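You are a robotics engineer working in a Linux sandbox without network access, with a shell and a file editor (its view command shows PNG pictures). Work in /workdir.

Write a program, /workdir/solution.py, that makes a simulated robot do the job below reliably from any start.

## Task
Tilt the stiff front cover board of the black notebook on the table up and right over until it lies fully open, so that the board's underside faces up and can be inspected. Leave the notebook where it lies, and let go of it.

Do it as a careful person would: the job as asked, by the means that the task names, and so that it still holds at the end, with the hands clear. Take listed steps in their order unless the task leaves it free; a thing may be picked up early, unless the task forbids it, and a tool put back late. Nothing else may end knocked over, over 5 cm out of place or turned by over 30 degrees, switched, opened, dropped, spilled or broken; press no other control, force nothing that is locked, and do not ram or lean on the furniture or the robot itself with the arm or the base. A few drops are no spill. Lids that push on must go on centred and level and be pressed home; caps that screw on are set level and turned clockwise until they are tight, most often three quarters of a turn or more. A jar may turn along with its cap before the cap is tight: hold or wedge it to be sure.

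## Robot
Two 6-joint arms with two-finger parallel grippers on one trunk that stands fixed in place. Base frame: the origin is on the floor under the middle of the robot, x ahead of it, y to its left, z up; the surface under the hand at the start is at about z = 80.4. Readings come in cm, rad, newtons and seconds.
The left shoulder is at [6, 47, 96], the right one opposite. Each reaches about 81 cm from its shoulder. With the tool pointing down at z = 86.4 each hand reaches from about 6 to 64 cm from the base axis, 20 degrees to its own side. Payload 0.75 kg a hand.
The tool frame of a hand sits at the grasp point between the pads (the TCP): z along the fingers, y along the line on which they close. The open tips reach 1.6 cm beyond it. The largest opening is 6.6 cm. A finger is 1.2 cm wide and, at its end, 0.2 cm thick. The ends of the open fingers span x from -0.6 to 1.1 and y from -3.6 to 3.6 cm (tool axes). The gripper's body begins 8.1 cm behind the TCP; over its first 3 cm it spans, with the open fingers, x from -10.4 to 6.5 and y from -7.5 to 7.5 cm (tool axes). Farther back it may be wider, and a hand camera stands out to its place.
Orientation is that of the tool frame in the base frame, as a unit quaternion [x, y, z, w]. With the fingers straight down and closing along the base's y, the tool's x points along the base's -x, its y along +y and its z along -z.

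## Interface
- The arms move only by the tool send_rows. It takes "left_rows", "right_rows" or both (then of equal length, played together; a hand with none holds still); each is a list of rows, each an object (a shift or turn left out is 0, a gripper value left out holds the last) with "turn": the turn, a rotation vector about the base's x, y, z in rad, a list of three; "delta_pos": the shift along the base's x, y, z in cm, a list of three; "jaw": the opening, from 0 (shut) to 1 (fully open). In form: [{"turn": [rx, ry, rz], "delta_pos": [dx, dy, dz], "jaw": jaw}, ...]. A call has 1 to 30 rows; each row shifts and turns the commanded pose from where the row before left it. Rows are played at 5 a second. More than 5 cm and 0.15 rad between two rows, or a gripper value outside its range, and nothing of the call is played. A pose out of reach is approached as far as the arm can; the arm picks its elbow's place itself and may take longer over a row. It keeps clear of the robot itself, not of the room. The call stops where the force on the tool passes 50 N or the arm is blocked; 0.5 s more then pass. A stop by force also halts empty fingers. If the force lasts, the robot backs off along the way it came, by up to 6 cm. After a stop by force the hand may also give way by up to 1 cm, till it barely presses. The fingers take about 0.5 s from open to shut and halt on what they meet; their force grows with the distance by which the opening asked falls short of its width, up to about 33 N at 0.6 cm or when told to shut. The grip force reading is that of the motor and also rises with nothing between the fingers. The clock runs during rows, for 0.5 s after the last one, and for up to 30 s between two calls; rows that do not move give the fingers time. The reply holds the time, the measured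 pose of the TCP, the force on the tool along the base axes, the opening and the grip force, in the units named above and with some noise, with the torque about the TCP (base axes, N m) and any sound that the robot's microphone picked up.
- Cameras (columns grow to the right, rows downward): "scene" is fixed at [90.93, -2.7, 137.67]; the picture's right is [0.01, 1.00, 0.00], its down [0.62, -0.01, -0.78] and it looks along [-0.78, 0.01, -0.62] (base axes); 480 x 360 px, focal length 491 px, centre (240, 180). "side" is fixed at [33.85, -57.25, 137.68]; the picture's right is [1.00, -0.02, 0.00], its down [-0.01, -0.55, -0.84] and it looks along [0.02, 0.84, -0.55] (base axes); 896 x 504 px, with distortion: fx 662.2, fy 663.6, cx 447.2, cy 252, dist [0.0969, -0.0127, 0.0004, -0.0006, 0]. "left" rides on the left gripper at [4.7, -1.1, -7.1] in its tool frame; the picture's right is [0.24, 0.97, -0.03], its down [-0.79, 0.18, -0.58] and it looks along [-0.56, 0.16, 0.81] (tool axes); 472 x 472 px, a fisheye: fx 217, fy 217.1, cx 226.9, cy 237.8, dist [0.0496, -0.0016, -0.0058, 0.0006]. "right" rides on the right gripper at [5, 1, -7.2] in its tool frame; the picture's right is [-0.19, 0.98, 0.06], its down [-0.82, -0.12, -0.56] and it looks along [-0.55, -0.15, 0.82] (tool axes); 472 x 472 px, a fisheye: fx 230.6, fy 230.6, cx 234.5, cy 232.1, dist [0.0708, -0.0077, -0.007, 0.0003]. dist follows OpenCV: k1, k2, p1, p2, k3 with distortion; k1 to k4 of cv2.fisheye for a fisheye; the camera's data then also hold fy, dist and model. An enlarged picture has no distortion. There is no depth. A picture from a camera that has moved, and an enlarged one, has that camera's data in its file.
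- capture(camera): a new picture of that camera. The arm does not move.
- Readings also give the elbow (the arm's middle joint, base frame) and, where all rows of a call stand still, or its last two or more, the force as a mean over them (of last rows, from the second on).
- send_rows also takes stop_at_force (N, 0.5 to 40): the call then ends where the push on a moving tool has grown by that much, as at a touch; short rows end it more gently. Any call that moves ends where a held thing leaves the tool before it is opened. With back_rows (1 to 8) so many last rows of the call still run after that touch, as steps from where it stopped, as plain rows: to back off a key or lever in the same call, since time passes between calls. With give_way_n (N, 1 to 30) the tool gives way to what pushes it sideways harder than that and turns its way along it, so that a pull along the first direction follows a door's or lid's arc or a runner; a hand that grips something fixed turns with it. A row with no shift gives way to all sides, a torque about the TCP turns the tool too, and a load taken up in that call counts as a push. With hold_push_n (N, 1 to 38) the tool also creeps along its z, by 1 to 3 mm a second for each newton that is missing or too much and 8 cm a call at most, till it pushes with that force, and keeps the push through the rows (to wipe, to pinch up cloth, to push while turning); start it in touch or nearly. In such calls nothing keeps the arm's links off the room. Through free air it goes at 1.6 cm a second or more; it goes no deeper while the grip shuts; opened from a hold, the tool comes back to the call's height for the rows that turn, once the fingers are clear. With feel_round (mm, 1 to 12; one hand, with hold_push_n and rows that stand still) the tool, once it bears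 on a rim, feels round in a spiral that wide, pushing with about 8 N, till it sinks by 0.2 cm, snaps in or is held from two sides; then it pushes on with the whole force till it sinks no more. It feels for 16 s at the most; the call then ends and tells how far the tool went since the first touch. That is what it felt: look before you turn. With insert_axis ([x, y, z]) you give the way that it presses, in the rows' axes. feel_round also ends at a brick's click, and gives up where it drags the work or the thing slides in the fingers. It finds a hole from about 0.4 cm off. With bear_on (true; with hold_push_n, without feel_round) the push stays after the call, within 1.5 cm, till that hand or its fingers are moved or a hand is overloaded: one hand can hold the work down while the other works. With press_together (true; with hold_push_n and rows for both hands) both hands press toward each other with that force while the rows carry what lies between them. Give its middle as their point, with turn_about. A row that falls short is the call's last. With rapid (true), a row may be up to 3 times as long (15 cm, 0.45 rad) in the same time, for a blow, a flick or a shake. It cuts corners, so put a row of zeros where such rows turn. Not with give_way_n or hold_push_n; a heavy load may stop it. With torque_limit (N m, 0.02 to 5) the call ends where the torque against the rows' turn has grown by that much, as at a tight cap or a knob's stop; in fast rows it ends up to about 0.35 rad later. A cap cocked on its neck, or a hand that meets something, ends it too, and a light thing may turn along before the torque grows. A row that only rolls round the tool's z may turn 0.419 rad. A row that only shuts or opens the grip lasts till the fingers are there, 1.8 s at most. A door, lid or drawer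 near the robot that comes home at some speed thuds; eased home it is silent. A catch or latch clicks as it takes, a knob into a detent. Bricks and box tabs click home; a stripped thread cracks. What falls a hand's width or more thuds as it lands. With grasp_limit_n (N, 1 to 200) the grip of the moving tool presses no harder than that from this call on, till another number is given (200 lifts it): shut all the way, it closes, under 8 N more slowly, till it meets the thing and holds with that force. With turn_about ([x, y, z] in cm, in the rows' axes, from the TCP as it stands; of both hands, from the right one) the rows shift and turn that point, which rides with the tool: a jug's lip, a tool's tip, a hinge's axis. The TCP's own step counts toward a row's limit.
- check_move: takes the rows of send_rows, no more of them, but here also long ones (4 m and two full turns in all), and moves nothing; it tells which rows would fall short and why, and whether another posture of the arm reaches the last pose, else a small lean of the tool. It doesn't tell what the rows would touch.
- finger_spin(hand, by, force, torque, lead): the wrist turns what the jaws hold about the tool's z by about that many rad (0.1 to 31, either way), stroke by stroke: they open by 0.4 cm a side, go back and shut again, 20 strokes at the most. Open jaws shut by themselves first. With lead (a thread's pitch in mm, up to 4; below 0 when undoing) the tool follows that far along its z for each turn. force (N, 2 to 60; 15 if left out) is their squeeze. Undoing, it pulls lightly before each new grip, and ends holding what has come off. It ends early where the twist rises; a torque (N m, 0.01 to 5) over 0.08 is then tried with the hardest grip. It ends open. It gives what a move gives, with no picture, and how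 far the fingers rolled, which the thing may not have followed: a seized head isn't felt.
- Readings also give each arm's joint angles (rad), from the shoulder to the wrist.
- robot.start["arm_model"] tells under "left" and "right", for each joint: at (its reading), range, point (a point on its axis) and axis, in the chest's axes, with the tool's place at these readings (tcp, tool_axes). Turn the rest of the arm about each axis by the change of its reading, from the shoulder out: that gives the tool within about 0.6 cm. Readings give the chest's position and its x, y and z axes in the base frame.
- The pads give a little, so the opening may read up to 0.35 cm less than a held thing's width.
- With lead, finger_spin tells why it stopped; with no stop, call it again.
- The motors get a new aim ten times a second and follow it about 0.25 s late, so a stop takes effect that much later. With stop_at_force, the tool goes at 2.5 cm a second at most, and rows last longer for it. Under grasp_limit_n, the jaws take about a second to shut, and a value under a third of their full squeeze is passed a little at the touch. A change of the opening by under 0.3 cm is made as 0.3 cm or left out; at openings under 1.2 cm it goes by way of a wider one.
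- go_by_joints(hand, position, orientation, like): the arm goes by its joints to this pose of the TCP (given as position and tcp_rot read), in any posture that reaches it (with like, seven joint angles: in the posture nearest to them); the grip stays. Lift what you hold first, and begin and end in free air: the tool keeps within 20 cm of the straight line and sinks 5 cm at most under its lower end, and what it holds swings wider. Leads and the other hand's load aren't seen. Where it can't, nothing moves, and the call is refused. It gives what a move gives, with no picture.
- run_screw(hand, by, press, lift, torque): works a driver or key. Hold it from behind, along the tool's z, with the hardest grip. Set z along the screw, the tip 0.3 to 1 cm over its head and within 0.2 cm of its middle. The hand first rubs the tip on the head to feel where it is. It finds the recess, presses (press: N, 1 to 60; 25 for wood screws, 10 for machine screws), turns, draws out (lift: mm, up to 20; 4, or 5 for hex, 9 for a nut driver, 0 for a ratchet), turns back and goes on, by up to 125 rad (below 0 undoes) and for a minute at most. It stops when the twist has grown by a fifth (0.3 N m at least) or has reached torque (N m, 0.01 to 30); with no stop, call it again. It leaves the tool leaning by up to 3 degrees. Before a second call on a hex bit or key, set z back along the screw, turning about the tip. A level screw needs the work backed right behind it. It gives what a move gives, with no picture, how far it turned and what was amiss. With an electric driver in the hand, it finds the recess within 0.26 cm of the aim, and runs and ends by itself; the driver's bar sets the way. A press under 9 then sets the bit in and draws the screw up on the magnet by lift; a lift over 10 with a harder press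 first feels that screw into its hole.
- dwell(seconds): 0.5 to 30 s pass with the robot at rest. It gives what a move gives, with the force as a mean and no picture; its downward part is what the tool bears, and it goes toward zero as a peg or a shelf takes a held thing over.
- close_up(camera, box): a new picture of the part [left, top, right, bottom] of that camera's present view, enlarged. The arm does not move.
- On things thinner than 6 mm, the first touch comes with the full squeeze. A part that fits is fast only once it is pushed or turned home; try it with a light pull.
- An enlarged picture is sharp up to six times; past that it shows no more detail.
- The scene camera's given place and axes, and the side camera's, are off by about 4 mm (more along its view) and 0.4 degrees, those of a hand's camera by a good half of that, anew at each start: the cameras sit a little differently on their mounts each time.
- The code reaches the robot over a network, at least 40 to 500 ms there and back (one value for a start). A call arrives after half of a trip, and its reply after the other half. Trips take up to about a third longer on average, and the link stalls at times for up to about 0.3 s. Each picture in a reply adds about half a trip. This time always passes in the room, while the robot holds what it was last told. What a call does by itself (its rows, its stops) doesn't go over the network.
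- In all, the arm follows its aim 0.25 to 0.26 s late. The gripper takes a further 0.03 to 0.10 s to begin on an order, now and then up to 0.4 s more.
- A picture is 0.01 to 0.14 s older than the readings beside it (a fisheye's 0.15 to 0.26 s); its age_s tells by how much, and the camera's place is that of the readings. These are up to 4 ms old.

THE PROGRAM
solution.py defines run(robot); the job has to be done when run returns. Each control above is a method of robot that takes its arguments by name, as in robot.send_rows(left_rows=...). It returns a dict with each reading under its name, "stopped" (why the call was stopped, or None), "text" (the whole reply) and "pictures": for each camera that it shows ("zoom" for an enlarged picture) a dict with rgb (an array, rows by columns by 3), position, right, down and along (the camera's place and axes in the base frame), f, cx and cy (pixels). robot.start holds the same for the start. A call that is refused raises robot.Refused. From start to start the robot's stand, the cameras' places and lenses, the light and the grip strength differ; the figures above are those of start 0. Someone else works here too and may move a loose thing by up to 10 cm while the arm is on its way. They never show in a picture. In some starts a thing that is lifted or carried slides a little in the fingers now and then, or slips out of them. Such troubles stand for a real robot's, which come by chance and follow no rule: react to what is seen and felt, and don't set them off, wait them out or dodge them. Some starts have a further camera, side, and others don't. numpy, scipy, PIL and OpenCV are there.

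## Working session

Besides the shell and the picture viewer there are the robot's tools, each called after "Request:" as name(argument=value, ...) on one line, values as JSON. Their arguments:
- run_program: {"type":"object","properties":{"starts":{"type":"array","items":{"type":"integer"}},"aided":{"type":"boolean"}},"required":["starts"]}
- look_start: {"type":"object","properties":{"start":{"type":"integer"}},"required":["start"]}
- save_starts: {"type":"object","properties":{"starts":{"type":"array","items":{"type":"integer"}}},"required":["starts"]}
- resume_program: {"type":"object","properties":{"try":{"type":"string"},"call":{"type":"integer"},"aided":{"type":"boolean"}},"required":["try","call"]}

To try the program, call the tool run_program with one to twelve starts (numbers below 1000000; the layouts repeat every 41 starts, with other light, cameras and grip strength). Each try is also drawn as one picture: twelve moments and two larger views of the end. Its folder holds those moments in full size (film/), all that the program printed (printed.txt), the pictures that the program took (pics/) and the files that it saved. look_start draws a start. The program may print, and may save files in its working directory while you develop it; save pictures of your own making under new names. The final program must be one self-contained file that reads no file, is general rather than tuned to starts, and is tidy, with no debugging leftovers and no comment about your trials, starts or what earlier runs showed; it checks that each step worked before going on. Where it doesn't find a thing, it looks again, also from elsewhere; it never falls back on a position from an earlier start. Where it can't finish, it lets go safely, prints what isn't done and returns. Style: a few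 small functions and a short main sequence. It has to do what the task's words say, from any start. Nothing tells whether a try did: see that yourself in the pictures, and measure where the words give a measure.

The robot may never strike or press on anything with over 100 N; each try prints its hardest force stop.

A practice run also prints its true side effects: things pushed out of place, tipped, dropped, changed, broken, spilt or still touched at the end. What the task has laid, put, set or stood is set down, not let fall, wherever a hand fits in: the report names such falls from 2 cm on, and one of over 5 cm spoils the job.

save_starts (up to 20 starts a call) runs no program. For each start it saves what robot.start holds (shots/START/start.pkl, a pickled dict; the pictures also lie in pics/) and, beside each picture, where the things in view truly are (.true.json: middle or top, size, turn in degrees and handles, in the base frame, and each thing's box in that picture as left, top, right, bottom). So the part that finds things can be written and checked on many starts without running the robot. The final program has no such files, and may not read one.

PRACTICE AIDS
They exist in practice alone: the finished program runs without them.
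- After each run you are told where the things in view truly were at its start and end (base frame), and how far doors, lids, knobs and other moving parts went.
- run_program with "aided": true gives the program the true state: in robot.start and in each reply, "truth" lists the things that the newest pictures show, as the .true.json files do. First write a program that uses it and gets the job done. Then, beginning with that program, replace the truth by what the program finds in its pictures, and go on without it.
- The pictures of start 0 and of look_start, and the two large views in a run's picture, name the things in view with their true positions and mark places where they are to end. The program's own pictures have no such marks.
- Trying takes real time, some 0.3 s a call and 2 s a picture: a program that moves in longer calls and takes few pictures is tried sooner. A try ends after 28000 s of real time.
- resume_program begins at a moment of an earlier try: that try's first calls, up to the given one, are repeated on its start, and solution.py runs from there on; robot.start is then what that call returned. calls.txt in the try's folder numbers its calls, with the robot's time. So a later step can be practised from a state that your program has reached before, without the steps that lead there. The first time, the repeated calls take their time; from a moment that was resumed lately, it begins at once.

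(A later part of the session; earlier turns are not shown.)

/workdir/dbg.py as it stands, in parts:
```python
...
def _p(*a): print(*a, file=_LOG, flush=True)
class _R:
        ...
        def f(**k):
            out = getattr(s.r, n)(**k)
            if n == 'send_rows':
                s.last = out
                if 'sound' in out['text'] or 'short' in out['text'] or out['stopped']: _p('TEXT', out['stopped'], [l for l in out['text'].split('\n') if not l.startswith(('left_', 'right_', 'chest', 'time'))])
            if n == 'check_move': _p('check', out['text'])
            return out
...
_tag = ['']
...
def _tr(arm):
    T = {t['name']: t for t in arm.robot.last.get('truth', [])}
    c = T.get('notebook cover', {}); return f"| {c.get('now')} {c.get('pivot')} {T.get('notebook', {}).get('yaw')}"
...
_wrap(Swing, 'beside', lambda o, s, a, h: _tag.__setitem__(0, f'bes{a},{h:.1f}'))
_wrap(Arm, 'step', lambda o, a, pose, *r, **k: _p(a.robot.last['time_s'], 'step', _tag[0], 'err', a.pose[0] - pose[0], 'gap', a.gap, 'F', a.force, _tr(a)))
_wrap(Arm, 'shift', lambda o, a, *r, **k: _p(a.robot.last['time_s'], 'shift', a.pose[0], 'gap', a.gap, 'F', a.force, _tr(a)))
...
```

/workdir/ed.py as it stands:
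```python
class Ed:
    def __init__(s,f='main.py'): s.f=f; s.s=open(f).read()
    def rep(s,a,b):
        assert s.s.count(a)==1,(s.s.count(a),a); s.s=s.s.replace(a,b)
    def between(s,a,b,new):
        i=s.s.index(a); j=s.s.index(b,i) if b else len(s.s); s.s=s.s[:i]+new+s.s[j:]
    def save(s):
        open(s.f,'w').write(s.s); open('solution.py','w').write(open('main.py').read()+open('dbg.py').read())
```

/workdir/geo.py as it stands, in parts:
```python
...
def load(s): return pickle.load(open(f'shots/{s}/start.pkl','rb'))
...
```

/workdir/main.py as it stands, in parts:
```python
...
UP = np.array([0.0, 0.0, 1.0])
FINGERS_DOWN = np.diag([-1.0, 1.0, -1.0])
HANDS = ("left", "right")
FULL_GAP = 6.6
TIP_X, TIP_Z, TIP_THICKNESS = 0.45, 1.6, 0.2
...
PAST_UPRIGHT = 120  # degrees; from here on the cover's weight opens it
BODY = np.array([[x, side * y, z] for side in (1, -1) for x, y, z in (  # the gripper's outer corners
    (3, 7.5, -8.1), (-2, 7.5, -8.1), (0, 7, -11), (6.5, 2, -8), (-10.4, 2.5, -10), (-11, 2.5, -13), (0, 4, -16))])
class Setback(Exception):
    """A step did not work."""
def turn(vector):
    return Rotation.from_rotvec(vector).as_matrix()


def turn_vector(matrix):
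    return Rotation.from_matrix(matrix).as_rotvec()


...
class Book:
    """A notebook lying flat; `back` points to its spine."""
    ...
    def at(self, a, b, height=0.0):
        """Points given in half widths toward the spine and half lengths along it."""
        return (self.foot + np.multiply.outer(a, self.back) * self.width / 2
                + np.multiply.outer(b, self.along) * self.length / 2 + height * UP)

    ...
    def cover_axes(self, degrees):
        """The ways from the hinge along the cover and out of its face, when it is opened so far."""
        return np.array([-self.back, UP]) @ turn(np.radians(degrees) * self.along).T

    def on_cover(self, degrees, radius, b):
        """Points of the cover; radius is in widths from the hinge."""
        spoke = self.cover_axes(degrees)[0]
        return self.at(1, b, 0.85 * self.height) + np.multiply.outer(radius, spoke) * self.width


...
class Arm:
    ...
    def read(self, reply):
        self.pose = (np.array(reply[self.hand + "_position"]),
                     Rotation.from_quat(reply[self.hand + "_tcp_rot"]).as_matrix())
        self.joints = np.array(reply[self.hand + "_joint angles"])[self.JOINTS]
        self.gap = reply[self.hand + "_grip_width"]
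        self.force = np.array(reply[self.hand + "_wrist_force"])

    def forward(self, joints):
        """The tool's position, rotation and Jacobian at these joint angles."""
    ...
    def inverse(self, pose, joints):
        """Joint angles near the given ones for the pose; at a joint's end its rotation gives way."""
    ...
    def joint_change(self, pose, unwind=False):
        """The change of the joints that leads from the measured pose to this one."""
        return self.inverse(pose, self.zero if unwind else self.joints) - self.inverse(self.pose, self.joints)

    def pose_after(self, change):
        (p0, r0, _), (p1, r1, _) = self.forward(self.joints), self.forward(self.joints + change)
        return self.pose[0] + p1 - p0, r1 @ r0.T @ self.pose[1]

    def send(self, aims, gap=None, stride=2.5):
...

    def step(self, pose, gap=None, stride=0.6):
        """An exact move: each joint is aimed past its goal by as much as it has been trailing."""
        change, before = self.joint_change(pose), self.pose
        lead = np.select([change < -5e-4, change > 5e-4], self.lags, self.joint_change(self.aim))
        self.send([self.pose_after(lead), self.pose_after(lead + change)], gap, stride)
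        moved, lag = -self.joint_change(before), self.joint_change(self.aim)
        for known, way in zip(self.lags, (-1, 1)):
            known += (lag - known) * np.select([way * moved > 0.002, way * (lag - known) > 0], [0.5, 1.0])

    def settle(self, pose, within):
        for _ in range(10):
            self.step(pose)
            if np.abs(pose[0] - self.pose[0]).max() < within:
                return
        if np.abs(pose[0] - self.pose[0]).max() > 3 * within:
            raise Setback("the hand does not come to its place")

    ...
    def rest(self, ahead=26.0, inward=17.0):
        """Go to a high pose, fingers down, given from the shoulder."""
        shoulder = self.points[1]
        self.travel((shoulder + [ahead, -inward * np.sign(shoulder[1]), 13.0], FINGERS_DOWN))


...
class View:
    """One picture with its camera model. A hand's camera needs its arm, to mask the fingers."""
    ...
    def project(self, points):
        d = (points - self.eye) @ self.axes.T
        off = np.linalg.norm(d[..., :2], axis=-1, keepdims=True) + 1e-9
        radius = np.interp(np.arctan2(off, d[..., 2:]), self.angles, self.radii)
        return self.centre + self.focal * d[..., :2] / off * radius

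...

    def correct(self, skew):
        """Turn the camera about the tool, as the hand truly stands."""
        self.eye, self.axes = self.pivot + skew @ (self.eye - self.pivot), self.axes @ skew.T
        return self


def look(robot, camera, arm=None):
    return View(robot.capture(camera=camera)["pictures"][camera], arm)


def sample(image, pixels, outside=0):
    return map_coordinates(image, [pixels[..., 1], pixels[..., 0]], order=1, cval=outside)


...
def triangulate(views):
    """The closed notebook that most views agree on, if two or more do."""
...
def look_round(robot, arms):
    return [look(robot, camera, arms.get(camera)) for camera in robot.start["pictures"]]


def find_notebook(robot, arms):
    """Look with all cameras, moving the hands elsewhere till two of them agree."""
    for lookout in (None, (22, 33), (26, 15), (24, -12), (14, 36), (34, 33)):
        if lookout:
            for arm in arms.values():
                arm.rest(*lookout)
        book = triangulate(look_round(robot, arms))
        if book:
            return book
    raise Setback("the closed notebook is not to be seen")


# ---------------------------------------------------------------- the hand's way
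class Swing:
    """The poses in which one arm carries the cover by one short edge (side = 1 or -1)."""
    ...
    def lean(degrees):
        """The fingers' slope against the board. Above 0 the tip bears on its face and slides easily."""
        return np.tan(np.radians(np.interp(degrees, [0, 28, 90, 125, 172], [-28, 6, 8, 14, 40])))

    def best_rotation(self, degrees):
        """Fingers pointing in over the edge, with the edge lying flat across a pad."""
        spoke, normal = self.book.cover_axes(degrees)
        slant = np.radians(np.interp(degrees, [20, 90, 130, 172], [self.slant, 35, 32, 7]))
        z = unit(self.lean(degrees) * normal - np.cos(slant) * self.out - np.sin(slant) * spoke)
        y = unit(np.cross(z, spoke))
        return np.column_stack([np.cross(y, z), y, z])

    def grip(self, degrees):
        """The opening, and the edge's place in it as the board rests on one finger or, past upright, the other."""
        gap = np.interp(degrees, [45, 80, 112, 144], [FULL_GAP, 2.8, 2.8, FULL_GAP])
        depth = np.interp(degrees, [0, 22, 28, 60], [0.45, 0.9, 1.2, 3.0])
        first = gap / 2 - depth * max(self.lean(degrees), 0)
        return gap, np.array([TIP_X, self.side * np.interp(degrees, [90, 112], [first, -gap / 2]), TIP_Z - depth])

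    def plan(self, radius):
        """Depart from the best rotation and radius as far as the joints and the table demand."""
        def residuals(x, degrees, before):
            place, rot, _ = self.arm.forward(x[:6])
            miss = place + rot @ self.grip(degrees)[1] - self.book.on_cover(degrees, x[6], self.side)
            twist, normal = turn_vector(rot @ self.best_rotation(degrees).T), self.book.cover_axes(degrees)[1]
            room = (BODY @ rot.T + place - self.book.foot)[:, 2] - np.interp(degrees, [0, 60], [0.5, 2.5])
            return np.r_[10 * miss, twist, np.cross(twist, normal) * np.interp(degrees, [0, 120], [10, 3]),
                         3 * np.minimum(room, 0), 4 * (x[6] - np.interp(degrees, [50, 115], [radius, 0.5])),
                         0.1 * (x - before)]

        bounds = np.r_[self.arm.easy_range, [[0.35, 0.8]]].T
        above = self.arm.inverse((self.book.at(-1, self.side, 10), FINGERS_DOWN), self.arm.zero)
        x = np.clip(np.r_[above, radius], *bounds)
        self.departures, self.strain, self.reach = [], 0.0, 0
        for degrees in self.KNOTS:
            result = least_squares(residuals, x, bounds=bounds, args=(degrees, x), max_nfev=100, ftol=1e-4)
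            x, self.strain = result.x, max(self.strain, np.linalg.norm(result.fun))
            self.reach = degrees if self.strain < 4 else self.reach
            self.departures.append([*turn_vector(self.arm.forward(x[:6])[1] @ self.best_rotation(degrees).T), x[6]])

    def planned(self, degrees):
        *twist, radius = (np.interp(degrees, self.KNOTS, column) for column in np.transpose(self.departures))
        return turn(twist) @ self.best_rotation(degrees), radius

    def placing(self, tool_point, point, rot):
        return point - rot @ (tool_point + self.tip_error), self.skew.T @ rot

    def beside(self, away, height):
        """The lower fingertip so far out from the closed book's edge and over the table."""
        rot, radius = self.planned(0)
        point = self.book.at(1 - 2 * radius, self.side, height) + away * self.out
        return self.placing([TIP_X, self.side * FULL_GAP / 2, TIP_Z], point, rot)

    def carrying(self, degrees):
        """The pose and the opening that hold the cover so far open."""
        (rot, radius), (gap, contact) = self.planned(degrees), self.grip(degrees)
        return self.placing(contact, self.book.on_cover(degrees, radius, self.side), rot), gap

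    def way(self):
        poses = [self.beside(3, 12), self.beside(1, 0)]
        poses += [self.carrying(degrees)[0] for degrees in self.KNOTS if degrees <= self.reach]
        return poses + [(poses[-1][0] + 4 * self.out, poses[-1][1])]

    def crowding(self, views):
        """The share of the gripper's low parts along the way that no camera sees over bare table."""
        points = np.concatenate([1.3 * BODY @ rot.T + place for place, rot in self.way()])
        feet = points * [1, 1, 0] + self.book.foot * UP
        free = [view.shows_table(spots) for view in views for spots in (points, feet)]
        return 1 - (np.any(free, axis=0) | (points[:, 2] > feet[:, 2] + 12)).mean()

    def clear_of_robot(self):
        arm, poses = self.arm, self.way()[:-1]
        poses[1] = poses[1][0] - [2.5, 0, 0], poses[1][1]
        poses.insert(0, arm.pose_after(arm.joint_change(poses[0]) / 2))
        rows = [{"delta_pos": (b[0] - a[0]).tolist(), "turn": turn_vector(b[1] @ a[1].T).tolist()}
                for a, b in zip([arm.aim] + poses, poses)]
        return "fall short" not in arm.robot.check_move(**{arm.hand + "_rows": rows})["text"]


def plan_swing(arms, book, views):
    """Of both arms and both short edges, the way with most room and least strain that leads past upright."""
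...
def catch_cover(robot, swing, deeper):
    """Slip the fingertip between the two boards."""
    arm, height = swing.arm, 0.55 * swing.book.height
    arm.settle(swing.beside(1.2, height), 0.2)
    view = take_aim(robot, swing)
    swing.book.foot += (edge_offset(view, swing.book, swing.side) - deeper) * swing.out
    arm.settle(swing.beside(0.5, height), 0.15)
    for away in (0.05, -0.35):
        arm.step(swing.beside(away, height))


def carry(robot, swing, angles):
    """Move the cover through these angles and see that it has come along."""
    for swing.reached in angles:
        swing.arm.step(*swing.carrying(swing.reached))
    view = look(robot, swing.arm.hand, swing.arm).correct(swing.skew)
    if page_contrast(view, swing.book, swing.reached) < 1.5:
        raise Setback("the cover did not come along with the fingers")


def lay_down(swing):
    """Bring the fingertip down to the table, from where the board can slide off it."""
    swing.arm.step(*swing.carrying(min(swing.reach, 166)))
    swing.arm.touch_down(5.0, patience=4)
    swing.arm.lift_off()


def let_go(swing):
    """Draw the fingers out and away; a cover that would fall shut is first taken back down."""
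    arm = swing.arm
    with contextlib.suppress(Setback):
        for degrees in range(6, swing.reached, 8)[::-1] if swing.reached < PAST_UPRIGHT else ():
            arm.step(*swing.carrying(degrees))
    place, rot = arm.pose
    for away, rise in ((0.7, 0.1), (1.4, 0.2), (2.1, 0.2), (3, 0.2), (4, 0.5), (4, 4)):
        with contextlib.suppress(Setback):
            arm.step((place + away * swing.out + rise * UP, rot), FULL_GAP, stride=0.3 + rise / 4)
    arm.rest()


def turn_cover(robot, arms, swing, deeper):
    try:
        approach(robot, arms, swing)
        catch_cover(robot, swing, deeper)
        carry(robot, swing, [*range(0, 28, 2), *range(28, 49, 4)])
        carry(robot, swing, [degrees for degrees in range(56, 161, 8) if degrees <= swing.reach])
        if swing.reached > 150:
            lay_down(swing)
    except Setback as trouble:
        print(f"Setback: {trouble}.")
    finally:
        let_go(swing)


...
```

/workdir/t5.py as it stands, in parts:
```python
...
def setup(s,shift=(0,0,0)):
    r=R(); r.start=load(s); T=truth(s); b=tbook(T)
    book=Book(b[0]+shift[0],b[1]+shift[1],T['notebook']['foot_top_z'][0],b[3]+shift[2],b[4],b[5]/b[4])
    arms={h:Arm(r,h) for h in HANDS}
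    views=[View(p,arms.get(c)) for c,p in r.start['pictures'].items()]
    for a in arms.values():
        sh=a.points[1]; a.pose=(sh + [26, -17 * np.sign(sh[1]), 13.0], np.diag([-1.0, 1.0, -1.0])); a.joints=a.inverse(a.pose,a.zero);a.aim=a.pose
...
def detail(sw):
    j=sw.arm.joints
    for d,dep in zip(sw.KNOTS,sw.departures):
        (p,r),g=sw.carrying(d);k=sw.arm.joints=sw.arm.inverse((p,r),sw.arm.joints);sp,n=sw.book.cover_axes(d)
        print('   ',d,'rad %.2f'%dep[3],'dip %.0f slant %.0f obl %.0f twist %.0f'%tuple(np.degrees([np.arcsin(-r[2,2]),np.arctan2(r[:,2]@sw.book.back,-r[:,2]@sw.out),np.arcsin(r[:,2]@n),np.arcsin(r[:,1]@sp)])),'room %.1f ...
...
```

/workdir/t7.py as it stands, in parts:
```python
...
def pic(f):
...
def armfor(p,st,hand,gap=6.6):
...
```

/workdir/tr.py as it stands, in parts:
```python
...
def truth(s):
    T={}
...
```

View /workdir/my/z.png

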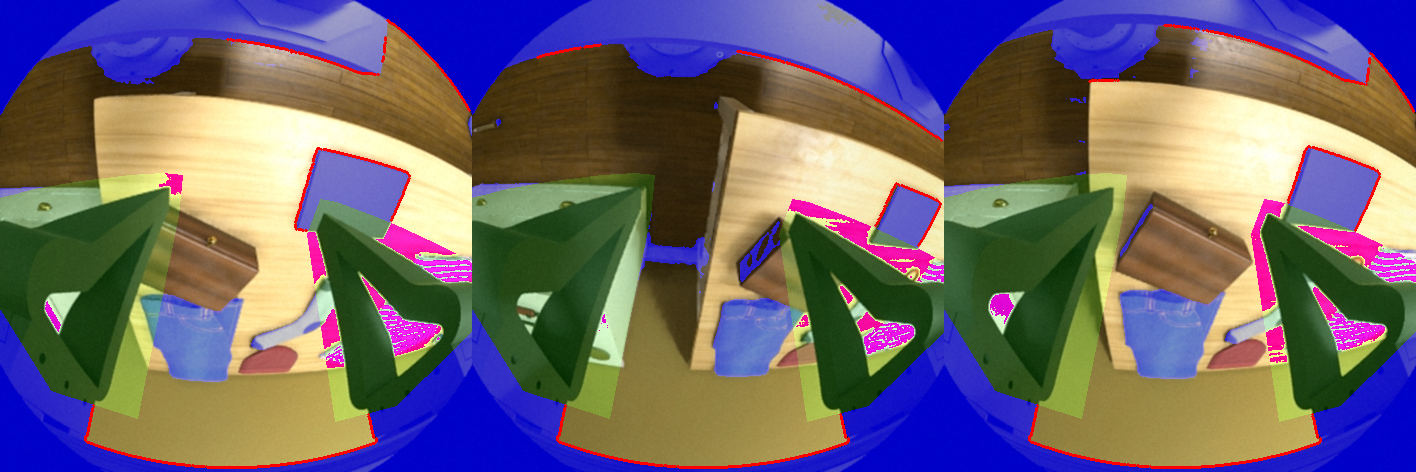

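```bash
cd /workdir && python3 - <<'E'
from ed import Ed
e=Ed()
e.between('    def step(self, pose, gap=None','        moved, lag =','''    def step(self, *poses, gap=None, stride=0.6):
        """An exact move through the poses: each joint is aimed past its goal by as much as it has been trailing."""
        before, aims, done, lead = self.pose, [], np.zeros(6), self.joint_change(self.aim)
        for change in map(self.joint_change, poses):
            lead, old_lead = np.select([change < done - 5e-4, change > done + 5e-4], self.lags, lead), lead
            if np.abs(lead - old_lead).max() > 0.004:
                aims.append(self.pose_after(done + lead))
            aims.append(self.pose_after(change + lead))
            done = change
        self.send(aims, gap, stride)
''')
e.rep("[0, 28, 90, 125, 172], [-28, 6, 8, 14, 40]","[0, 28, 90, 125, 172], [-24, 6, 8, 14, 40]")
e.rep("np.interp(degrees, [20, 90, 130, 172], [self.slant, 35, 32, 7])","np.interp(degrees, [0, 28, 90, 130, 172], [self.slant, self.slant + 15, 35, 32, 7])")
e.rep("[0, 22, 28, 60], [0.45, 0.9, 1.2, 3.0]","[0, 28, 60], [0.45, 1.6, 3.2]")
e.between("        above = self.arm.inverse(","    def planned(",'''        above = self.arm.inverse((self.book.at(-1, self.side, 10), FINGERS_DOWN), self.arm.zero)
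        x, strains, self.departures = np.clip(np.r_[above, radius], *bounds), np.zeros(13), np.zeros((13, 4))
        for k in [*range(0, 12, 2), *range(12, -1, -1)]:  # there and back, to stay in one posture
            result = least_squares(residuals, x, bounds=bounds, args=(self.KNOTS[k], x), max_nfev=100, ftol=1e-4)
            x, strains[k] = result.x, np.linalg.norm(result.fun)
            self.departures[k] = *turn_vector(self.arm.forward(x[:6])[1] @ self.best_rotation(self.KNOTS[k]).T), x[6]
        self.strain, self.reach = strains.max(), self.KNOTS[np.maximum.accumulate(strains) < 4].max(initial=0)

''')
e.rep('''        """The lower fingertip so far out from the closed book's edge and over the table."""
        rot, radius = self.planned(0)
''','''        """The lower fingertip so far out from the closed book's edge and over the table.

        The hand tips up over the last centimetre, so that no joint has to turn back as the lift begins.
        """
        rot, radius = self.planned(0)
        rot = turn(np.cross(self.out, UP) * np.radians(np.interp(away, [-0.45, 0.7, 1.2], [0, 12, 4]))) @ rot
''')
e.rep("self.beside(1, 0)]","self.beside(1.2, 0)]")
e.rep('''        """The pose and the opening that hold the cover so far open."""
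        (rot, radius), (gap, contact) = self.planned(degrees), self.grip(degrees)
        return self.placing(contact, self.book.on_cover(degrees, radius, self.side), rot), gap
''','''        """The pose that holds the cover so far open."""
        rot, radius = self.planned(degrees)
        return self.placing(self.grip(degrees)[1], self.book.on_cover(degrees, radius, self.side), rot)

    def move(self, *angles):
        """Carry the cover through these angles without a halt."""
        self.reached = angles[-1]
        self.arm.step(*map(self.carrying, angles), gap=self.grip(self.reached)[0])
''')
e.rep("[self.carrying(degrees)[0] for","[self.carrying(degrees) for")
e.between("    arm.settle(swing.beside(0.5, height), 0.15)","    view = look(robot, swing.arm.hand, swing.arm).correct",'''    arm.settle(swing.beside(0.7, height), 0.2)
    for away in (0.45, 0.25, 0.05, -0.15):
        arm.step(swing.beside(away, height))
    swing.move(*range(-1, 29))


def carry(robot, swing, angles):
    """Move the cover to each of these angles and see that it has come along."""
    for degrees in angles:
        swing.move(degrees)
''')
e.rep('"""Slip the fingertip between the two boards."""','"""Slip the fingertip between the two boards and scoop the upper one up."""')
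e.rep("swing.arm.step(*swing.carrying(min(swing.reach, 166)))","swing.move(min(swing.reach, 166))")
e.rep("            arm.step(*swing.carrying(degrees))","            swing.move(degrees)")
e.rep("rot), FULL_GAP, stride=","rot), gap=FULL_GAP, stride=")
e.rep("[*range(0, 28, 2), *range(28, 49, 4)])","range(32, 49, 4))")
e.between("def find_notebook(","    raise Setback(\"the closed notebook",'''def find_notebook(robot, arms):
    """Look with all cameras, moving the hands elsewhere till two views agree."""
    views = []
    for lookout in (None, (32, 33), (32, 5), (28, -14), (22, 33), (14, 36)):
        if lookout:
            for arm in arms.values():
                arm.rest(*lookout)
        views = [view for view in views if view.arm] + look_round(robot, arms)
        book = triangulate(views)
        if book:
            return book
''')
s=open('dbg.py').read().replace("lambda o, a, pose, *r, **k: _p(a.robot.last['time_s'], 'step', _tag[0], 'err', a.pose[0] - pose[0], 'gap', a.gap, 'F', a.force, _tr(a))","lambda o, a, *P, **k: _p(a.robot.last['time_s'], 'step', _tag[0], 'err', a.pose[0] - P[-1][0], 'gap', a.gap, 'F', a.force, _tr(a), 'J', a.joints.round(3).tolist(), 'lag', (1000*a.joint_change(a.aim)).round().astype(int).tolist())");open('dbg.py','w').write(s)
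e.save()
s=open('t5.py').read().replace("(p,r),g=sw.carrying(d)","p,r=sw.carrying(d)");open('t5.py','w').write(s)
E
cat > t13.py <<'E'
from t5 import *
np.set_printoptions(precision=3)
for s in map(int,sys.argv[1:]):
    arms,book,views=setup(s);w=Swing(arms['left'],book,1,.7,0);a=w.arm;h=.55*book.height;j=a.inverse(w.beside(3,12),a.zero)
    print(s)
    for n,p in [(f'b{x}',w.beside(x,h)) for x in(.7,.45,.25,.05,-.15,-.3)]+[(d,w.carrying(d)) for d in(-1,0,1,2,6,10,14,18,22,28)]:
        k=a.inverse(p,j);tip=p[0]+p[1]@[TIP_X,3.3,TIP_Z]-book.at(0,1);print('  ',n,'out %.2f up %.2f'%(tip@w.out,tip[2]),((k-j)*1000).round().astype(int),'room %.1f'%(BODY@p[1].T+p[0]-book.foot)[:,2].min());j=k
E
python3 t13.py 37 9; python3 t5.py 43
```

```text
37
   b0.7 out 0.70 up 0.65 [ 115  331 -104  214 -123 -248] room 2.9
   b0.45 out 0.45 up 0.65 [-11  21   4  39  54 -50] room 2.5
   b0.25 out 0.25 up 0.65 [ -8  18   2  27  44 -36] room 2.1
   b0.05 out 0.05 up 0.65 [ -8  19   1  23  44 -33] room 1.7
   b-0.15 out -0.15 up 0.65 [ -7  20   0  20  45 -30] room 1.3
   b-0.3 out -0.30 up 0.65 [ -5  16  -1  14  34 -21] room 1.0
   -1 out -0.41 up 0.65 [ -2  14   5  26  34 -45] room 0.7
   0 out -0.41 up 0.82 [ -4  -4  -4 -16  -1  30] room 0.9
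   1 out -0.45 up 0.98 [ 0  2  9 25 15  0] room 0.9
   2 out -0.49 up 1.14 [ 1  2  9 26 15  0] room 0.9
   6 out -0.65 up 1.80 [  8   6  37 111  62   3] room 0.8
   10 out -0.81 up 2.48 [ 18   5  38 124  64   8] room 0.8
   14 out -0.96 up 3.17 [ 29   4  38 137  64  17] room 1.0
   18 out -1.12 up 3.86 [-1 17  2 35 66 54] room 1.0
   22 out -1.27 up 4.54 [ 0 15 -1 35 57 63] room 1.1
   28 out -1.50 up 5.38 [ 12  21  -1  72  69 104] room 1.3
9
   b0.7 out 0.70 up 0.73 [  83  222  -41    5 -162  -94] room 3.0
   b0.45 out 0.45 up 0.73 [ -8   9  13  75  20 -72] room 2.6
   b0.25 out 0.25 up 0.73 [ -6   9   9  57  19 -55] room 2.2
   b0.05 out 0.05 up 0.73 [ -6  10   8  54  21 -52] room 1.8
   b-0.15 out -0.15 up 0.73 [ -5  11   7  52  23 -49] room 1.4
   b-0.3 out -0.30 up 0.73 [ -4   9   4  37  19 -35] room 1.1
   -1 out -0.41 up 0.76 [ -2   4  13  45  13 -58] room 0.8
   0 out -0.41 up 0.95 [ -2   0  -8 -14   7  30] room 1.1
   1 out -0.45 up 1.13 [-3  1  6 24 10 -3] room 1.0
   2 out -0.49 up 1.32 [-3  0  6 24 10 -3] room 1.0
   6 out -0.66 up 2.07 [-7  1 26 98 34 -9] room 0.9
   10 out -0.83 up 2.84 [ -3  -2  29 101  27  -4] room 0.9
   14 out -1.00 up 3.61 [  2  -4  31 105  21   1] room 1.0
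   18 out -1.16 up 4.38 [-1  6 13 81 35 21] room 1.1
   22 out -1.32 up 5.14 [ 2  5 12 80 28 31] room 1.2
   28 out -1.55 up 6.10 [ 10   5  19 125  26  54] room 1.5
43 [40.4  67.4  76.4   0.01 15.9   1.36] l+1 1.1 0.000 | l-1 0.1 0.116 | r+1 597.6 0.250 | r-1 407.1 0.054 t 2.7
    0.0 rad 0.71 dip 24 slant 15 obl -24 twist 6 room 1.1 [-1.07  1.1   0.99  0.75  1.94 -0.87]
    14.333333333333334 rad 0.71 dip 15 slant 23 obl -9 twist 3 room 1.7 [-1.1   1.1   1.02  0.94  1.98 -0.57]
    28.666666666666668 rad 0.71 dip 8 slant 28 obl 6 twist -1 room 2.7 [-1.11  1.1   1.03  1.1   1.98 -0.24]
    43.0 rad 0.70 dip 13 slant 24 obl 6 twist -1 room 4.2 [-1.04  1.1   0.91  1.07  1.99  0.09]
    57.333333333333336 rad 0.66 dip 20 slant 22 obl 7 twist -1 room 4.3 [-0.98  1.1   0.84  1.01  1.94  0.38]
    71.66666666666667 rad 0.64 dip 29 slant 20 obl 7 twist -1 room 5.7 [-0.93  1.1   0.74  0.89  1.9   0.65]
    86.0 rad 0.59 dip 44 slant 16 obl 8 twist -2 room 8.4 [-0.85  1.1   0.63  0.69  1.85  0.89]
    100.33333333333334 rad 0.53 dip 58 slant 6 obl 12 twist -6 room 10.8 [-0.77  1.09  0.6   0.45  1.8   1.07]
    114.66666666666667 rad 0.47 dip 67 slant -12 obl 18 twist -13 room 11.9 [-0.7   1.08  0.6   0.25  1.77  1.2 ]
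    129.0 rad 0.42 dip 72 slant -34 obl 28 twist -22 room 10.9 [-0.65  1.09  0.6   0.1   1.74  1.32]
    143.33333333333334 rad 0.47 dip 19 slant 39 obl 38 twist 18 room 3.1 [-0.87  1.1   0.95  1.19  1.57  2.1 ]
    157.66666666666669 rad 0.46 dip 26 slant 41 obl 39 twist 21 room 2.5 [-0.83  1.1   0.92  1.12  1.47  2.36]
    172.0 rad 0.46 dip 39 slant 40 obl 43 twist 21 room 2.6 [-0.78  1.1   0.87  0.92  1.37  2.6 ]
```

```bash
cd /workdir && python3 - <<'E'
from ed import Ed
e=Ed()
e.between("    def plan(self, radius):","    def planned(",'''    def plan(self, radius):
        """Depart from the best rotation and radius, smoothly, as far as the joints and the table demand."""
        def residuals(x, degrees, twist_before):
            place, rot, _ = self.arm.forward(x[:6])
            miss = place + rot @ self.grip(degrees)[1] - self.book.on_cover(degrees, x[6], self.side)
            twist, normal = turn_vector(rot @ self.best_rotation(degrees).T), self.book.cover_axes(degrees)[1]
            room = (BODY @ rot.T + place - self.book.foot)[:, 2] - np.interp(degrees, [0, 60], [0.7, 2.5])
            return np.r_[twist, np.cross(twist, normal) * np.interp(degrees, [0, 120], [10, 3]), 10 * miss,
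                         3 * np.minimum(room, 0), 4 * (x[6] - np.interp(degrees, [50, 115], [radius, 0.5])),
                         [2 * (twist - earlier) for earlier in twist_before].pop() if twist_before else []]

        bounds = np.r_[self.arm.easy_range, [[0.35, 0.8]]].T
        above = self.arm.inverse((self.book.at(-1, self.side, 10), FINGERS_DOWN), self.arm.zero)
        x, strains, self.departures = np.clip(np.r_[above, radius], *bounds), np.zeros(13), np.zeros((13, 4))
        for degrees in self.KNOTS[::2]:
            x = least_squares(residuals, x, bounds=bounds, args=(degrees, []), max_nfev=100, ftol=1e-4).x
        for k in range(12, -1, -1):
            result = least_squares(residuals, x, bounds=bounds, args=(self.KNOTS[k], list(self.departures[k + 1:k + 2, :3])), max_nfev=100, ftol=1e-4)
            x, strains[k], self.departures[k] = result.x, np.linalg.norm(result.fun), (*result.fun[:3], result.x[6])
        self.strain, self.reach = strains.max(), self.KNOTS[np.maximum.accumulate(strains) < 4].max(initial=0)

''')
e.between('''        rot = turn(np.cross(self.out, UP) * np.radians(''','''        point = self.book.at(1 - 2''','''        lifting = turn_vector(self.planned(14)[0] @ rot.T)
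        lifting -= self.out * (lifting @ self.out)
        rot = turn(-lifting * np.interp(away, [-0.45, 0.7, 1.2], [0, 0.8, 0.3])) @ rot
''')
e.rep("swing.move(*range(-1, 29))","swing.move(*range(29))")
e.rep("(0.45, 0.25, 0.05, -0.15)","(0.45, 0.2, -0.05, -0.3)")
e.save()
E
sed -i 's/(.7,.45,.25,.05,-.15,-.3)/(.7,.45,.2,-.05,-.3)/; s/(-1,0,1,2,6/(0,1,2,6/' t13.py; python3 t13.py 37 9 43; python3 t5.py 43
```

```text
37
   b0.7 out 0.70 up 0.65 [  76  370 -150  100  -30 -237] room 2.5
   b0.45 out 0.45 up 0.65 [  2  12  19  82  32 -59] room 2.2
   b0.2 out 0.20 up 0.65 [  3  14  18  78  37 -54] room 1.8
   b-0.05 out -0.05 up 0.65 [  4  16  16  74  41 -49] room 1.4
   b-0.3 out -0.30 up 0.65 [  6  17  15  70  44 -43] room 1.0
   0 out -0.41 up 0.82 [  2   5  10  36  26 -19] room 1.0
   1 out -0.45 up 0.98 [-2  3  4  9 18  6] room 0.9
   2 out -0.49 up 1.14 [-2  3  4 10 18  6] room 0.9
   6 out -0.65 up 1.82 [-2 10 18 48 68 27] room 0.9
   10 out -0.81 up 2.53 [ 4  8 20 60 63 30] room 0.9
   14 out -0.97 up 3.26 [11  5 22 72 57 36] room 1.1
   18 out -1.13 up 3.98 [-4 19  1 31 70 54] room 1.1
   22 out -1.29 up 4.69 [ 0 17  0 37 62 62] room 1.2
   28 out -1.52 up 5.57 [ 11  24  -1  74  77 104] room 1.4
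9
   b0.7 out 0.70 up 0.73 [  63  256  -94  -31  -69 -111] room 2.8
   b0.45 out 0.45 up 0.73 [ -2  -2  32  82 -13 -61] room 2.4
   b0.2 out 0.20 up 0.73 [ -1  -1  31  84  -8 -64] room 2.0
   b-0.05 out -0.05 up 0.73 [  0   1  29  86  -3 -65] room 1.5
   b-0.3 out -0.30 up 0.73 [  1   2  28  87   2 -65] room 1.1
   0 out -0.41 up 0.95 [  0  -3  17  48   4 -33] room 1.1
   1 out -0.45 up 1.13 [-3  1  5 21 12 -3] room 1.0
   2 out -0.49 up 1.32 [-3  1  5 21 11 -2] room 1.0
   6 out -0.66 up 2.08 [-8  2 22 87 40 -5] room 0.9
   10 out -0.83 up 2.87 [-4 -1 25 89 33  2] room 1.0
   14 out -1.00 up 3.68 [ 1 -4 27 92 25  8] room 1.1
   18 out -1.16 up 4.45 [-3  9 10 81 38 21] room 1.2
   22 out -1.32 up 5.20 [ 1  8  9 81 30 30] room 1.3
   28 out -1.56 up 6.11 [  9  10  15 127  30  54] room 1.5
43
   b0.7 out 0.70 up 0.74 [  56   42  248 -203 -284 -292] room 2.6
   b0.45 out 0.45 up 0.74 [-10   9   4  35   9  22] room 2.2
   b0.2 out 0.20 up 0.74 [-10   8   7  35   7  21] room 1.8
   b-0.05 out -0.05 up 0.74 [-10   7   9  35   5  20] room 1.5
   b-0.3 out -0.30 up 0.74 [-10   6  12  35   4  19] room 1.1
   0 out -0.40 up 0.96 [-5  2  2 23  6 17] room 1.1
   1 out -0.44 up 1.15 [-2  4 -5 11 10 21] room 1.1
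   2 out -0.47 up 1.34 [-2  3 -4 12  9 21] room 1.2
   6 out -0.63 up 2.09 [-10   7  -7  50  25  84] room 1.3
   10 out -0.78 up 2.87 [-10  -2  10  53   9  84] room 1.4
   14 out -0.92 up 3.65 [-11 -11  26  54  -6  82] room 1.7
   18 out -1.07 up 4.44 [-3  8 -8 51 18 94] room 1.9
   22 out -1.21 up 5.21 [-2  2  0 50  7 96] room 2.2
   28 out -1.42 up 6.19 [ -3  -8  23  67 -15 137] room 2.7
43 [40.4  67.4  76.4   0.01 15.9   1.36] l+1 1.4 0.000 | l-1 0.1 0.116 | r+1 597.6 0.232 | r-1 407.1 0.054 t 2.4
    0.0 rad 0.70 dip 24 slant 15 obl -24 twist 6 room 1.1 [-1.07  1.1   0.99  0.75  1.94 -0.87]
    14.333333333333334 rad 0.72 dip 15 slant 22 obl -9 twist 3 room 1.7 [-1.1   1.1   1.01  0.93  1.99 -0.57]
    28.666666666666668 rad 0.72 dip 8 slant 28 obl 6 twist -1 room 2.8 [-1.11  1.1   1.03  1.09  2.   -0.24]
    43.0 rad 0.70 dip 13 slant 24 obl 6 twist -1 room 4.3 [-1.04  1.1   0.91  1.07  1.99  0.09]
    57.333333333333336 rad 0.68 dip 22 slant 24 obl 7 twist -1 room 5.2 [-0.99  1.05  0.91  0.98  1.89  0.34]
    71.66666666666667 rad 0.63 dip 33 slant 22 obl 7 twist -1 room 6.6 [-0.93  1.04  0.83  0.84  1.82  0.6 ]
    86.0 rad 0.59 dip 44 slant 16 obl 9 twist -2 room 8.5 [-0.85  1.09  0.65  0.68  1.84  0.88]
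    100.33333333333334 rad 0.55 dip 49 slant 14 obl 17 twist -7 room 8.9 [-0.82  1.1   0.62  0.61  1.8   1.12]
    114.66666666666667 rad 0.49 dip 40 slant 22 obl 32 twist -5 room 5.5 [-0.85  1.1   0.73  0.78  1.74  1.42]
    129.0 rad 0.48 dip 30 slant 29 obl 40 twist 5 room 3.8 [-0.86  1.1   0.83  0.97  1.66  1.76]
    143.33333333333334 rad 0.46 dip 24 slant 35 obl 40 twist 15 room 3.8 [-0.86  1.1   0.9   1.09  1.59  2.08]
    157.66666666666669 rad 0.46 dip 29 slant 39 obl 41 twist 19 room 2.9 [-0.82  1.1   0.89  1.05  1.48  2.34]
    172.0 rad 0.46 dip 39 slant 40 obl 43 twist 22 room 2.6 [-0.78  1.1   0.87  0.92  1.37  2.61]
```

```bash
cd /workdir && python3 - <<'E'
from ed import Ed
e=Ed()
e.rep('''    def correct(self, skew):''','''    def darkness(self, points):
        """1 where a large dark thing shows at the points, give or take the camera's error; -1 where none; 0 unseen."""
        def disc(angle):
            return cv2.getStructuringElement(cv2.MORPH_ELLIPSE, (2 * int(angle * self.focal[0]) + 1,) * 2)

        rays = self.rays(np.indices(self.red.shape).T.swapaxes(0, 1)[..., ::-1])
        seen = (self.hidden == 0) & (rays @ self.axes[2] > 0.55)
        dark = cv2.morphologyEx(np.uint8(seen & (self.rgb[..., 1] < 0.45 * self.wood[1])), cv2.MORPH_OPEN, disc(0.012))
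        dark = cv2.dilate(dark, disc(0.08 if self.arm else 0.025))
        return np.round(sample(seen * (2.0 * dark - 1), self.project(points)))

    def correct(self, skew):''')
e.between('''        """The share of the gripper's low parts''','''    def clear_of_robot''','''        """The share of the gripper's low parts along the way that all cameras see in front of something bulky."""
        points = np.concatenate([1.3 * BODY @ rot.T + place for place, rot in self.way()])
        feet = points * [1, 1, 0] + self.book.foot * UP
        votes = np.concatenate([view.darkness(np.array([points, feet])) for view in views])
        return np.mean((votes.min(0) >= 0) & (votes.max(0) > 0) & (points[:, 2] < feet[:, 2] + 12))

''')
e.save()
E
cat > t14.py <<'E'
from t5 import *
from t7 import pic,armfor
import glob
from multiprocessing import Pool
def job(d):
    s=int(d.split('start')[1]); ref=s if s<200 else s%41
    arms,book,_=setup(ref)
    L=open(d+'/log.txt').read()
    if 'found' not in L: return d
    book=Book(*map(float,L.split('found [')[1].split(']')[0].split()))
    F=sorted(glob.glob(d+'/pics/*.png'));st=load(ref)
    def V(F): return [View(p:=pic(f),armfor(p,st,c) if (c:=f.split('_')[-1][:-4]) in HANDS else None) for f in F]
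    A,B=F[:4],F[-4:] if 'side' in F[-1] else F[-3:]
    ns=lambda F:[f for f in F if 'side' not in f]
    sets=[V(A),V(B),V(ns(B))];sets.append(sets[0]+sets[1])
    S=[Swing(arms['left'],book,1,.7,0),Swing(arms['right' if book.foot[1]<30 else 'left'],book,-1,.7,0)]
    return '%s '%d[5:]+' | '.join('%.1f '%w.strain+' '.join('%3.0f'%(1000*w.crowding(v)) for v in sets) for w in S)
if __name__=='__main__':
  for l in Pool(2).map(job,sorted(glob.glob('runs/'+sys.argv[1]+'*'))): print(l)
E
OMP_NUM_THREADS=1 python3 t14.py '01[678]'
```

```text
016_start10 0.1   0   9   9   0 | 0.2  85  89  58  80
016_start11 1.3   0   0   0   0 | 0.0 179 174 188 161
016_start13 0.4  22  22  36  18 | 0.4 228 129 134 129
016_start14 0.3  13  18  85  13 | 0.3  45  40 129  36
016_start15 0.3  45  45  58  45 | 0.3 228 228 259 228
016_start16 0.1   0   4   4   0 | 0.4 232 161 210 161
016_start17 0.3  13   9  85   9 | 0.3 201 205 210 201
016_start2 1.4  13   4   4   4 | 0.1 170 179 188 170
016_start5 0.2   0   0   0   0 | 0.8 152 147  85 147
016_start7 0.2  27  45  49  27 | 0.2 237 210 214 201
016_start8 0.3   0   0   0   0 | 0.6 214 205 219 205
016_start9 1.2   0   0   0   0 | 0.2 192 188 188 188
017_start2027 0.2   0   4  13   0 | 0.2 237 201 156 201
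017_start2028 0.2  18  13  31   9 | 0.2 121 107  45 107
017_start2029 0.6   0   0   0   0 | 0.1 143 143 174 134
017_start2030 0.3  40  31  31  31 | 0.3 232 232 259 228
017_start2032 0.2   0   0  67   0 | 0.1 201 228 228 201
017_start2033 0.4  18  18  31  18 | 0.4 112 112 183 112
017_start2034 0.2   0   0  13   0 | 0.7 147 147 152 147
017_start2036 0.3   0   0   4   0 | 0.3 129 129 165 129
017_start2037 0.2   0   0  45   0 | 0.2  40  40  45  40
017_start2038 0.2   4   0   9   0 | 0.6 112  98 103 107
017_start2039 0.0   0   0   0   0 | 0.7 107 112  67 107
017_start2040 0.5   0   0   0   0 | 0.2 165 112 161 107
runs/018_start166
018_start34 0.2   0  22  22   0 | 0.2 183 147 147 147
018_start37 0.4   0  27  27   0 | 0.4 183 353 353 179
018_start39 0.3   0   0   0   0 | 0.1 134 103 103  85
018_start42 0.3  22  85  85  22 | 0.3  71 107 107  67
018_start43 1.3   0   0   0   0 | 0.2 192 188 188 188
018_start48 0.2  62  71  71  58 | 0.2 237 286 286 237
018_start54 0.4  27  58  58  27 | 0.4 161 125 125 107
```

```bash
cd /workdir && python3 - <<'E'
from ed import Ed
e=Ed()
e.rep('''        if book:
            return book
''','''        if book:
            return book, views
''')
e.rep("            book = find_notebook(robot, arms)\n","            book, views = find_notebook(robot, arms)\n")
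e.rep("plan_swing(arms, book, look_round(robot, arms))","plan_swing(arms, book, views + look_round(robot, arms))")
e.between("    swings = [swing for swing in swings if swing.reach","        for radius, slant in",'''    crowding = {swing: swing.crowding(views) for swing in swings if swing.reach > PAST_UPRIGHT}
    roomy = [swing for swing in crowding if crowding[swing] < 0.12]
    for first in sorted(roomy, key=lambda swing: min(swing.strain, 6) + 200 * crowding[swing]):
''')
e.save()
E
```

```text
(no output)
```

Request:
run_program(starts=[37,43], aided=true)

```text
start 37: the program crashed; ended at 1 s after 4 calls; force stops 0; side effects: none; picture: runs/019_start37/film.png
truly, at the start (base frame, cm): notebook cover middle [36.4, 3.1, 75.1], turned to -0.0 degrees (shut 0.0, open 180.0); red bangle middle [55.8, 22.6, 74.6], turned 92.0 degrees; notebook middle [36.4, 3.1, 74.5], turned -178.0 degrees; jewelry box lid middle [53.2, -26.8, 80.4], turned to -0.0 degrees (shut 0.0, open 102.0); jewelry box middle [53.3, -26.8, 76.9], turned 133.0 degrees; right table drawer middle [42.4, 1.3, 63.5], slid to -0.0 (shut 0.0, open 31.4); gray sock middle [73.7, 3.8, 74.8], its own corners (two of the hem, then the upper outer ends) [[87.9, -8.3, 75.1], [77.0, 11.0, 74.7], [56.7, 11.1, 74.8], [56.9, 4.2, 75.1]], the middle of its top edge [79.2, 1.2, 74.2], 100% lying open
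truly, at the end (base frame, cm): notebook cover middle [36.4, 3.1, 75.1], turned to -0.0 degrees (shut 0.0, open 180.0); red bangle middle [55.8, 22.6, 74.6], turned 92.0 degrees; notebook middle [36.4, 3.1, 74.5], turned -178.0 degrees; jewelry box lid middle [53.2, -26.8, 80.4], turned to -0.0 degrees (shut 0.0, open 102.0); jewelry box middle [53.3, -26.8, 76.9], turned 133.0 degrees; right table drawer middle [42.4, 1.3, 63.5], slid to -0.0 (shut 0.0, open 31.4); gray sock middle [73.7, 3.8, 74.8], its own corners (two of the hem, then the upper outer ends) [[87.9, -8.3, 75.1], [77.0, 11.0, 74.7], [56.7, 11.1, 74.8], [56.9, 4.2, 75.1]], the middle of its top edge [79.2, 1.2, 74.2], 100% lying open
truly, parts that move: notebook cover turns from 0 (shut) to 180 (open) degrees: -0 at the start, -0 to -0 on the way, -0 at the end; jewelry box lid turns from 0 (shut) to 102 (open) degrees: -0 at the start, -0 to -0 on the way, -0 at the end; right table drawer slides from 0 (shut) to 314 (open) mm: -0 at the start, -0 to -0 on the way, -0 at the end
Traceback (most recent call last):
  File "solution.py", line 701, in run
    def run(robot): _run(_R(robot))
                    ~~~~^^^^^^^^^^^
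  File "solution.py", line 649, in run
    book, views = find_notebook(robot, arms)
                  ~~~~~~~~~~~~~^^^^^^^^^^^^^
  File "solution.py", line 681, in g
    out = f(*a, **k); after(out, *a, **k); return out
                      ~~~~~^^^^^^^^^^^^^^
  File "solution.py", line 691, in <lambda>
    _wrap(globals(), 'find_notebook', lambda o, *a: _p('found', o.values))
                                                                ^^^^^^^^
AttributeError: 'tuple' object has no attribute 'values'

start 43: the program crashed; ended at 2 s after 4 calls; force stops 0; side effects: none; picture: runs/019_start43/film.png
truly, at the start (base frame, cm): notebook cover middle [40.4, 67.4, 77.7], turned to -0.0 degrees (shut 0.0, open 180.0); jewelry box lid middle [56.4, 37.2, 83.0], turned to -0.0 degrees (shut 0.0, open 102.0); jewelry box middle [56.5, 37.2, 79.3], turned 65.0 degrees; notebook middle [40.4, 67.4, 77.0], turned -179.0 degrees
truly, at the end (base frame, cm): notebook cover middle [40.4, 67.4, 77.7], turned to -0.0 degrees (shut 0.0, open 180.0); jewelry box lid middle [56.4, 37.2, 83.0], turned to -0.0 degrees (shut 0.0, open 102.0); jewelry box middle [56.5, 37.2, 79.3], turned 65.0 degrees; notebook middle [40.4, 67.4, 77.0], turned -179.0 degrees
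truly, parts that move: notebook cover turns from 0 (shut) to 180 (open) degrees: -0 at the start, -0 to -0 on the way, -0 at the end; jewelry box lid turns from 0 (shut) to 102 (open) degrees: -0 at the start, -0 to -0 on the way, -0 at the end
Traceback (most recent call last):
  File "solution.py", line 701, in run
    def run(robot): _run(_R(robot))
                    ~~~~^^^^^^^^^^^
  File "solution.py", line 649, in run
    book, views = find_notebook(robot, arms)
                  ~~~~~~~~~~~~~^^^^^^^^^^^^^
  File "solution.py", line 681, in g
    out = f(*a, **k); after(out, *a, **k); return out
                      ~~~~~^^^^^^^^^^^^^^
  File "solution.py", line 691, in <lambda>
    _wrap(globals(), 'find_notebook', lambda o, *a: _p('found', o.values))
                                                                ^^^^^^^^
AttributeError: 'tuple' object has no attribute 'values'
```

```bash
cd /workdir && sed -i "s/_p('found', o.values)/_p('found', o[0].values)/" dbg.py && python3 -c "
from ed import Ed
Ed().save()"
```

```text
(no output)
```

Request:
run_program(starts=[37,43], aided=true)

```text
start 37: the program ran to its end; ended at 111 s after 94 calls; force stops 0; side effects: none; picture: runs/020_start37/film.png
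truly, at the start (base frame, cm): notebook cover middle [36.4, 3.1, 75.1], turned to -0.0 degrees (shut 0.0, open 180.0); red bangle middle [55.8, 22.6, 74.6], turned 92.0 degrees; notebook middle [36.4, 3.1, 74.5], turned -178.0 degrees; jewelry box lid middle [53.2, -26.8, 80.4], turned to -0.0 degrees (shut 0.0, open 102.0); jewelry box middle [53.3, -26.8, 76.9], turned 133.0 degrees; right table drawer middle [42.4, 1.3, 63.5], slid to -0.0 (shut 0.0, open 31.4); gray sock middle [73.7, 3.8, 74.8], its own corners (two of the hem, then the upper outer ends) [[87.9, -8.3, 75.1], [77.0, 11.0, 74.7], [56.7, 11.1, 74.8], [56.9, 4.2, 75.1]], the middle of its top edge [79.2, 1.2, 74.2], 100% lying open
truly, at the end (base frame, cm): notebook cover middle [49.7, 2.6, 74.9], turned to 180.0 degrees (shut 0.0, open 180.0); jewelry box lid middle [53.2, -26.8, 80.4], turned to -0.0 degrees (shut 0.0, open 102.0); jewelry box middle [53.3, -26.8, 76.9], turned 133.0 degrees; red bangle middle [55.8, 22.6, 74.6], turned 92.0 degrees; notebook middle [35.8, 1.9, 74.5], turned -177.0 degrees
truly, parts that move: notebook cover turns from 0 (shut) to 180 (open) degrees: -0 at the start, -0 to 180 on the way, 180 at the end; jewelry box lid turns from 0 (shut) to 102 (open) degrees: -0 at the start, -0 to -0 on the way, -0 at the end; right table drawer slides from 0 (shut) to 314 (open) mm: -0 at the start, -0 to -0 on the way, -0 at the end
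The cover lies fully open.

start 43: the program ran to its end; ended at 585 s after 346 calls; force stops 0; side effects: notebook was pushed out of place; picture: runs/020_start43/film.png
truly, at the start (base frame, cm): notebook cover middle [40.4, 67.4, 77.7], turned to -0.0 degrees (shut 0.0, open 180.0); jewelry box lid middle [56.4, 37.2, 83.0], turned to -0.0 degrees (shut 0.0, open 102.0); jewelry box middle [56.5, 37.2, 79.3], turned 65.0 degrees; notebook middle [40.4, 67.4, 77.0], turned -179.0 degrees
truly, at the end (base frame, cm): notebook cover middle [46.7, 58.4, 77.7], turned to -0.0 degrees (shut 0.0, open 180.0); jewelry box lid middle [56.4, 37.2, 83.0], turned to -0.0 degrees (shut 0.0, open 102.0); jewelry box middle [56.5, 37.2, 79.3], turned 65.0 degrees
truly, parts that move: notebook cover turns from 0 (shut) to 180 (open) degrees: -0 at the start, -0 to 48 on the way, -0 at the end; jewelry box lid turns from 0 (shut) to 102 (open) degrees: -0 at the start, -0 to -0 on the way, -0 at the end; right table drawer slides from 0 (shut) to 320 (open) mm: 0 at the start, 0 to 0 on the way, 0 at the end
Setback: the cover did not come along with the fingers.
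Setback: the cover did not come along with the fingers.
Setback: the cover did not come along with the fingers.
Setback: the cover did not come along with the fingers.
Setback: the hand's camera does not show the notebook.
Not done: the cover still lies shut.
```

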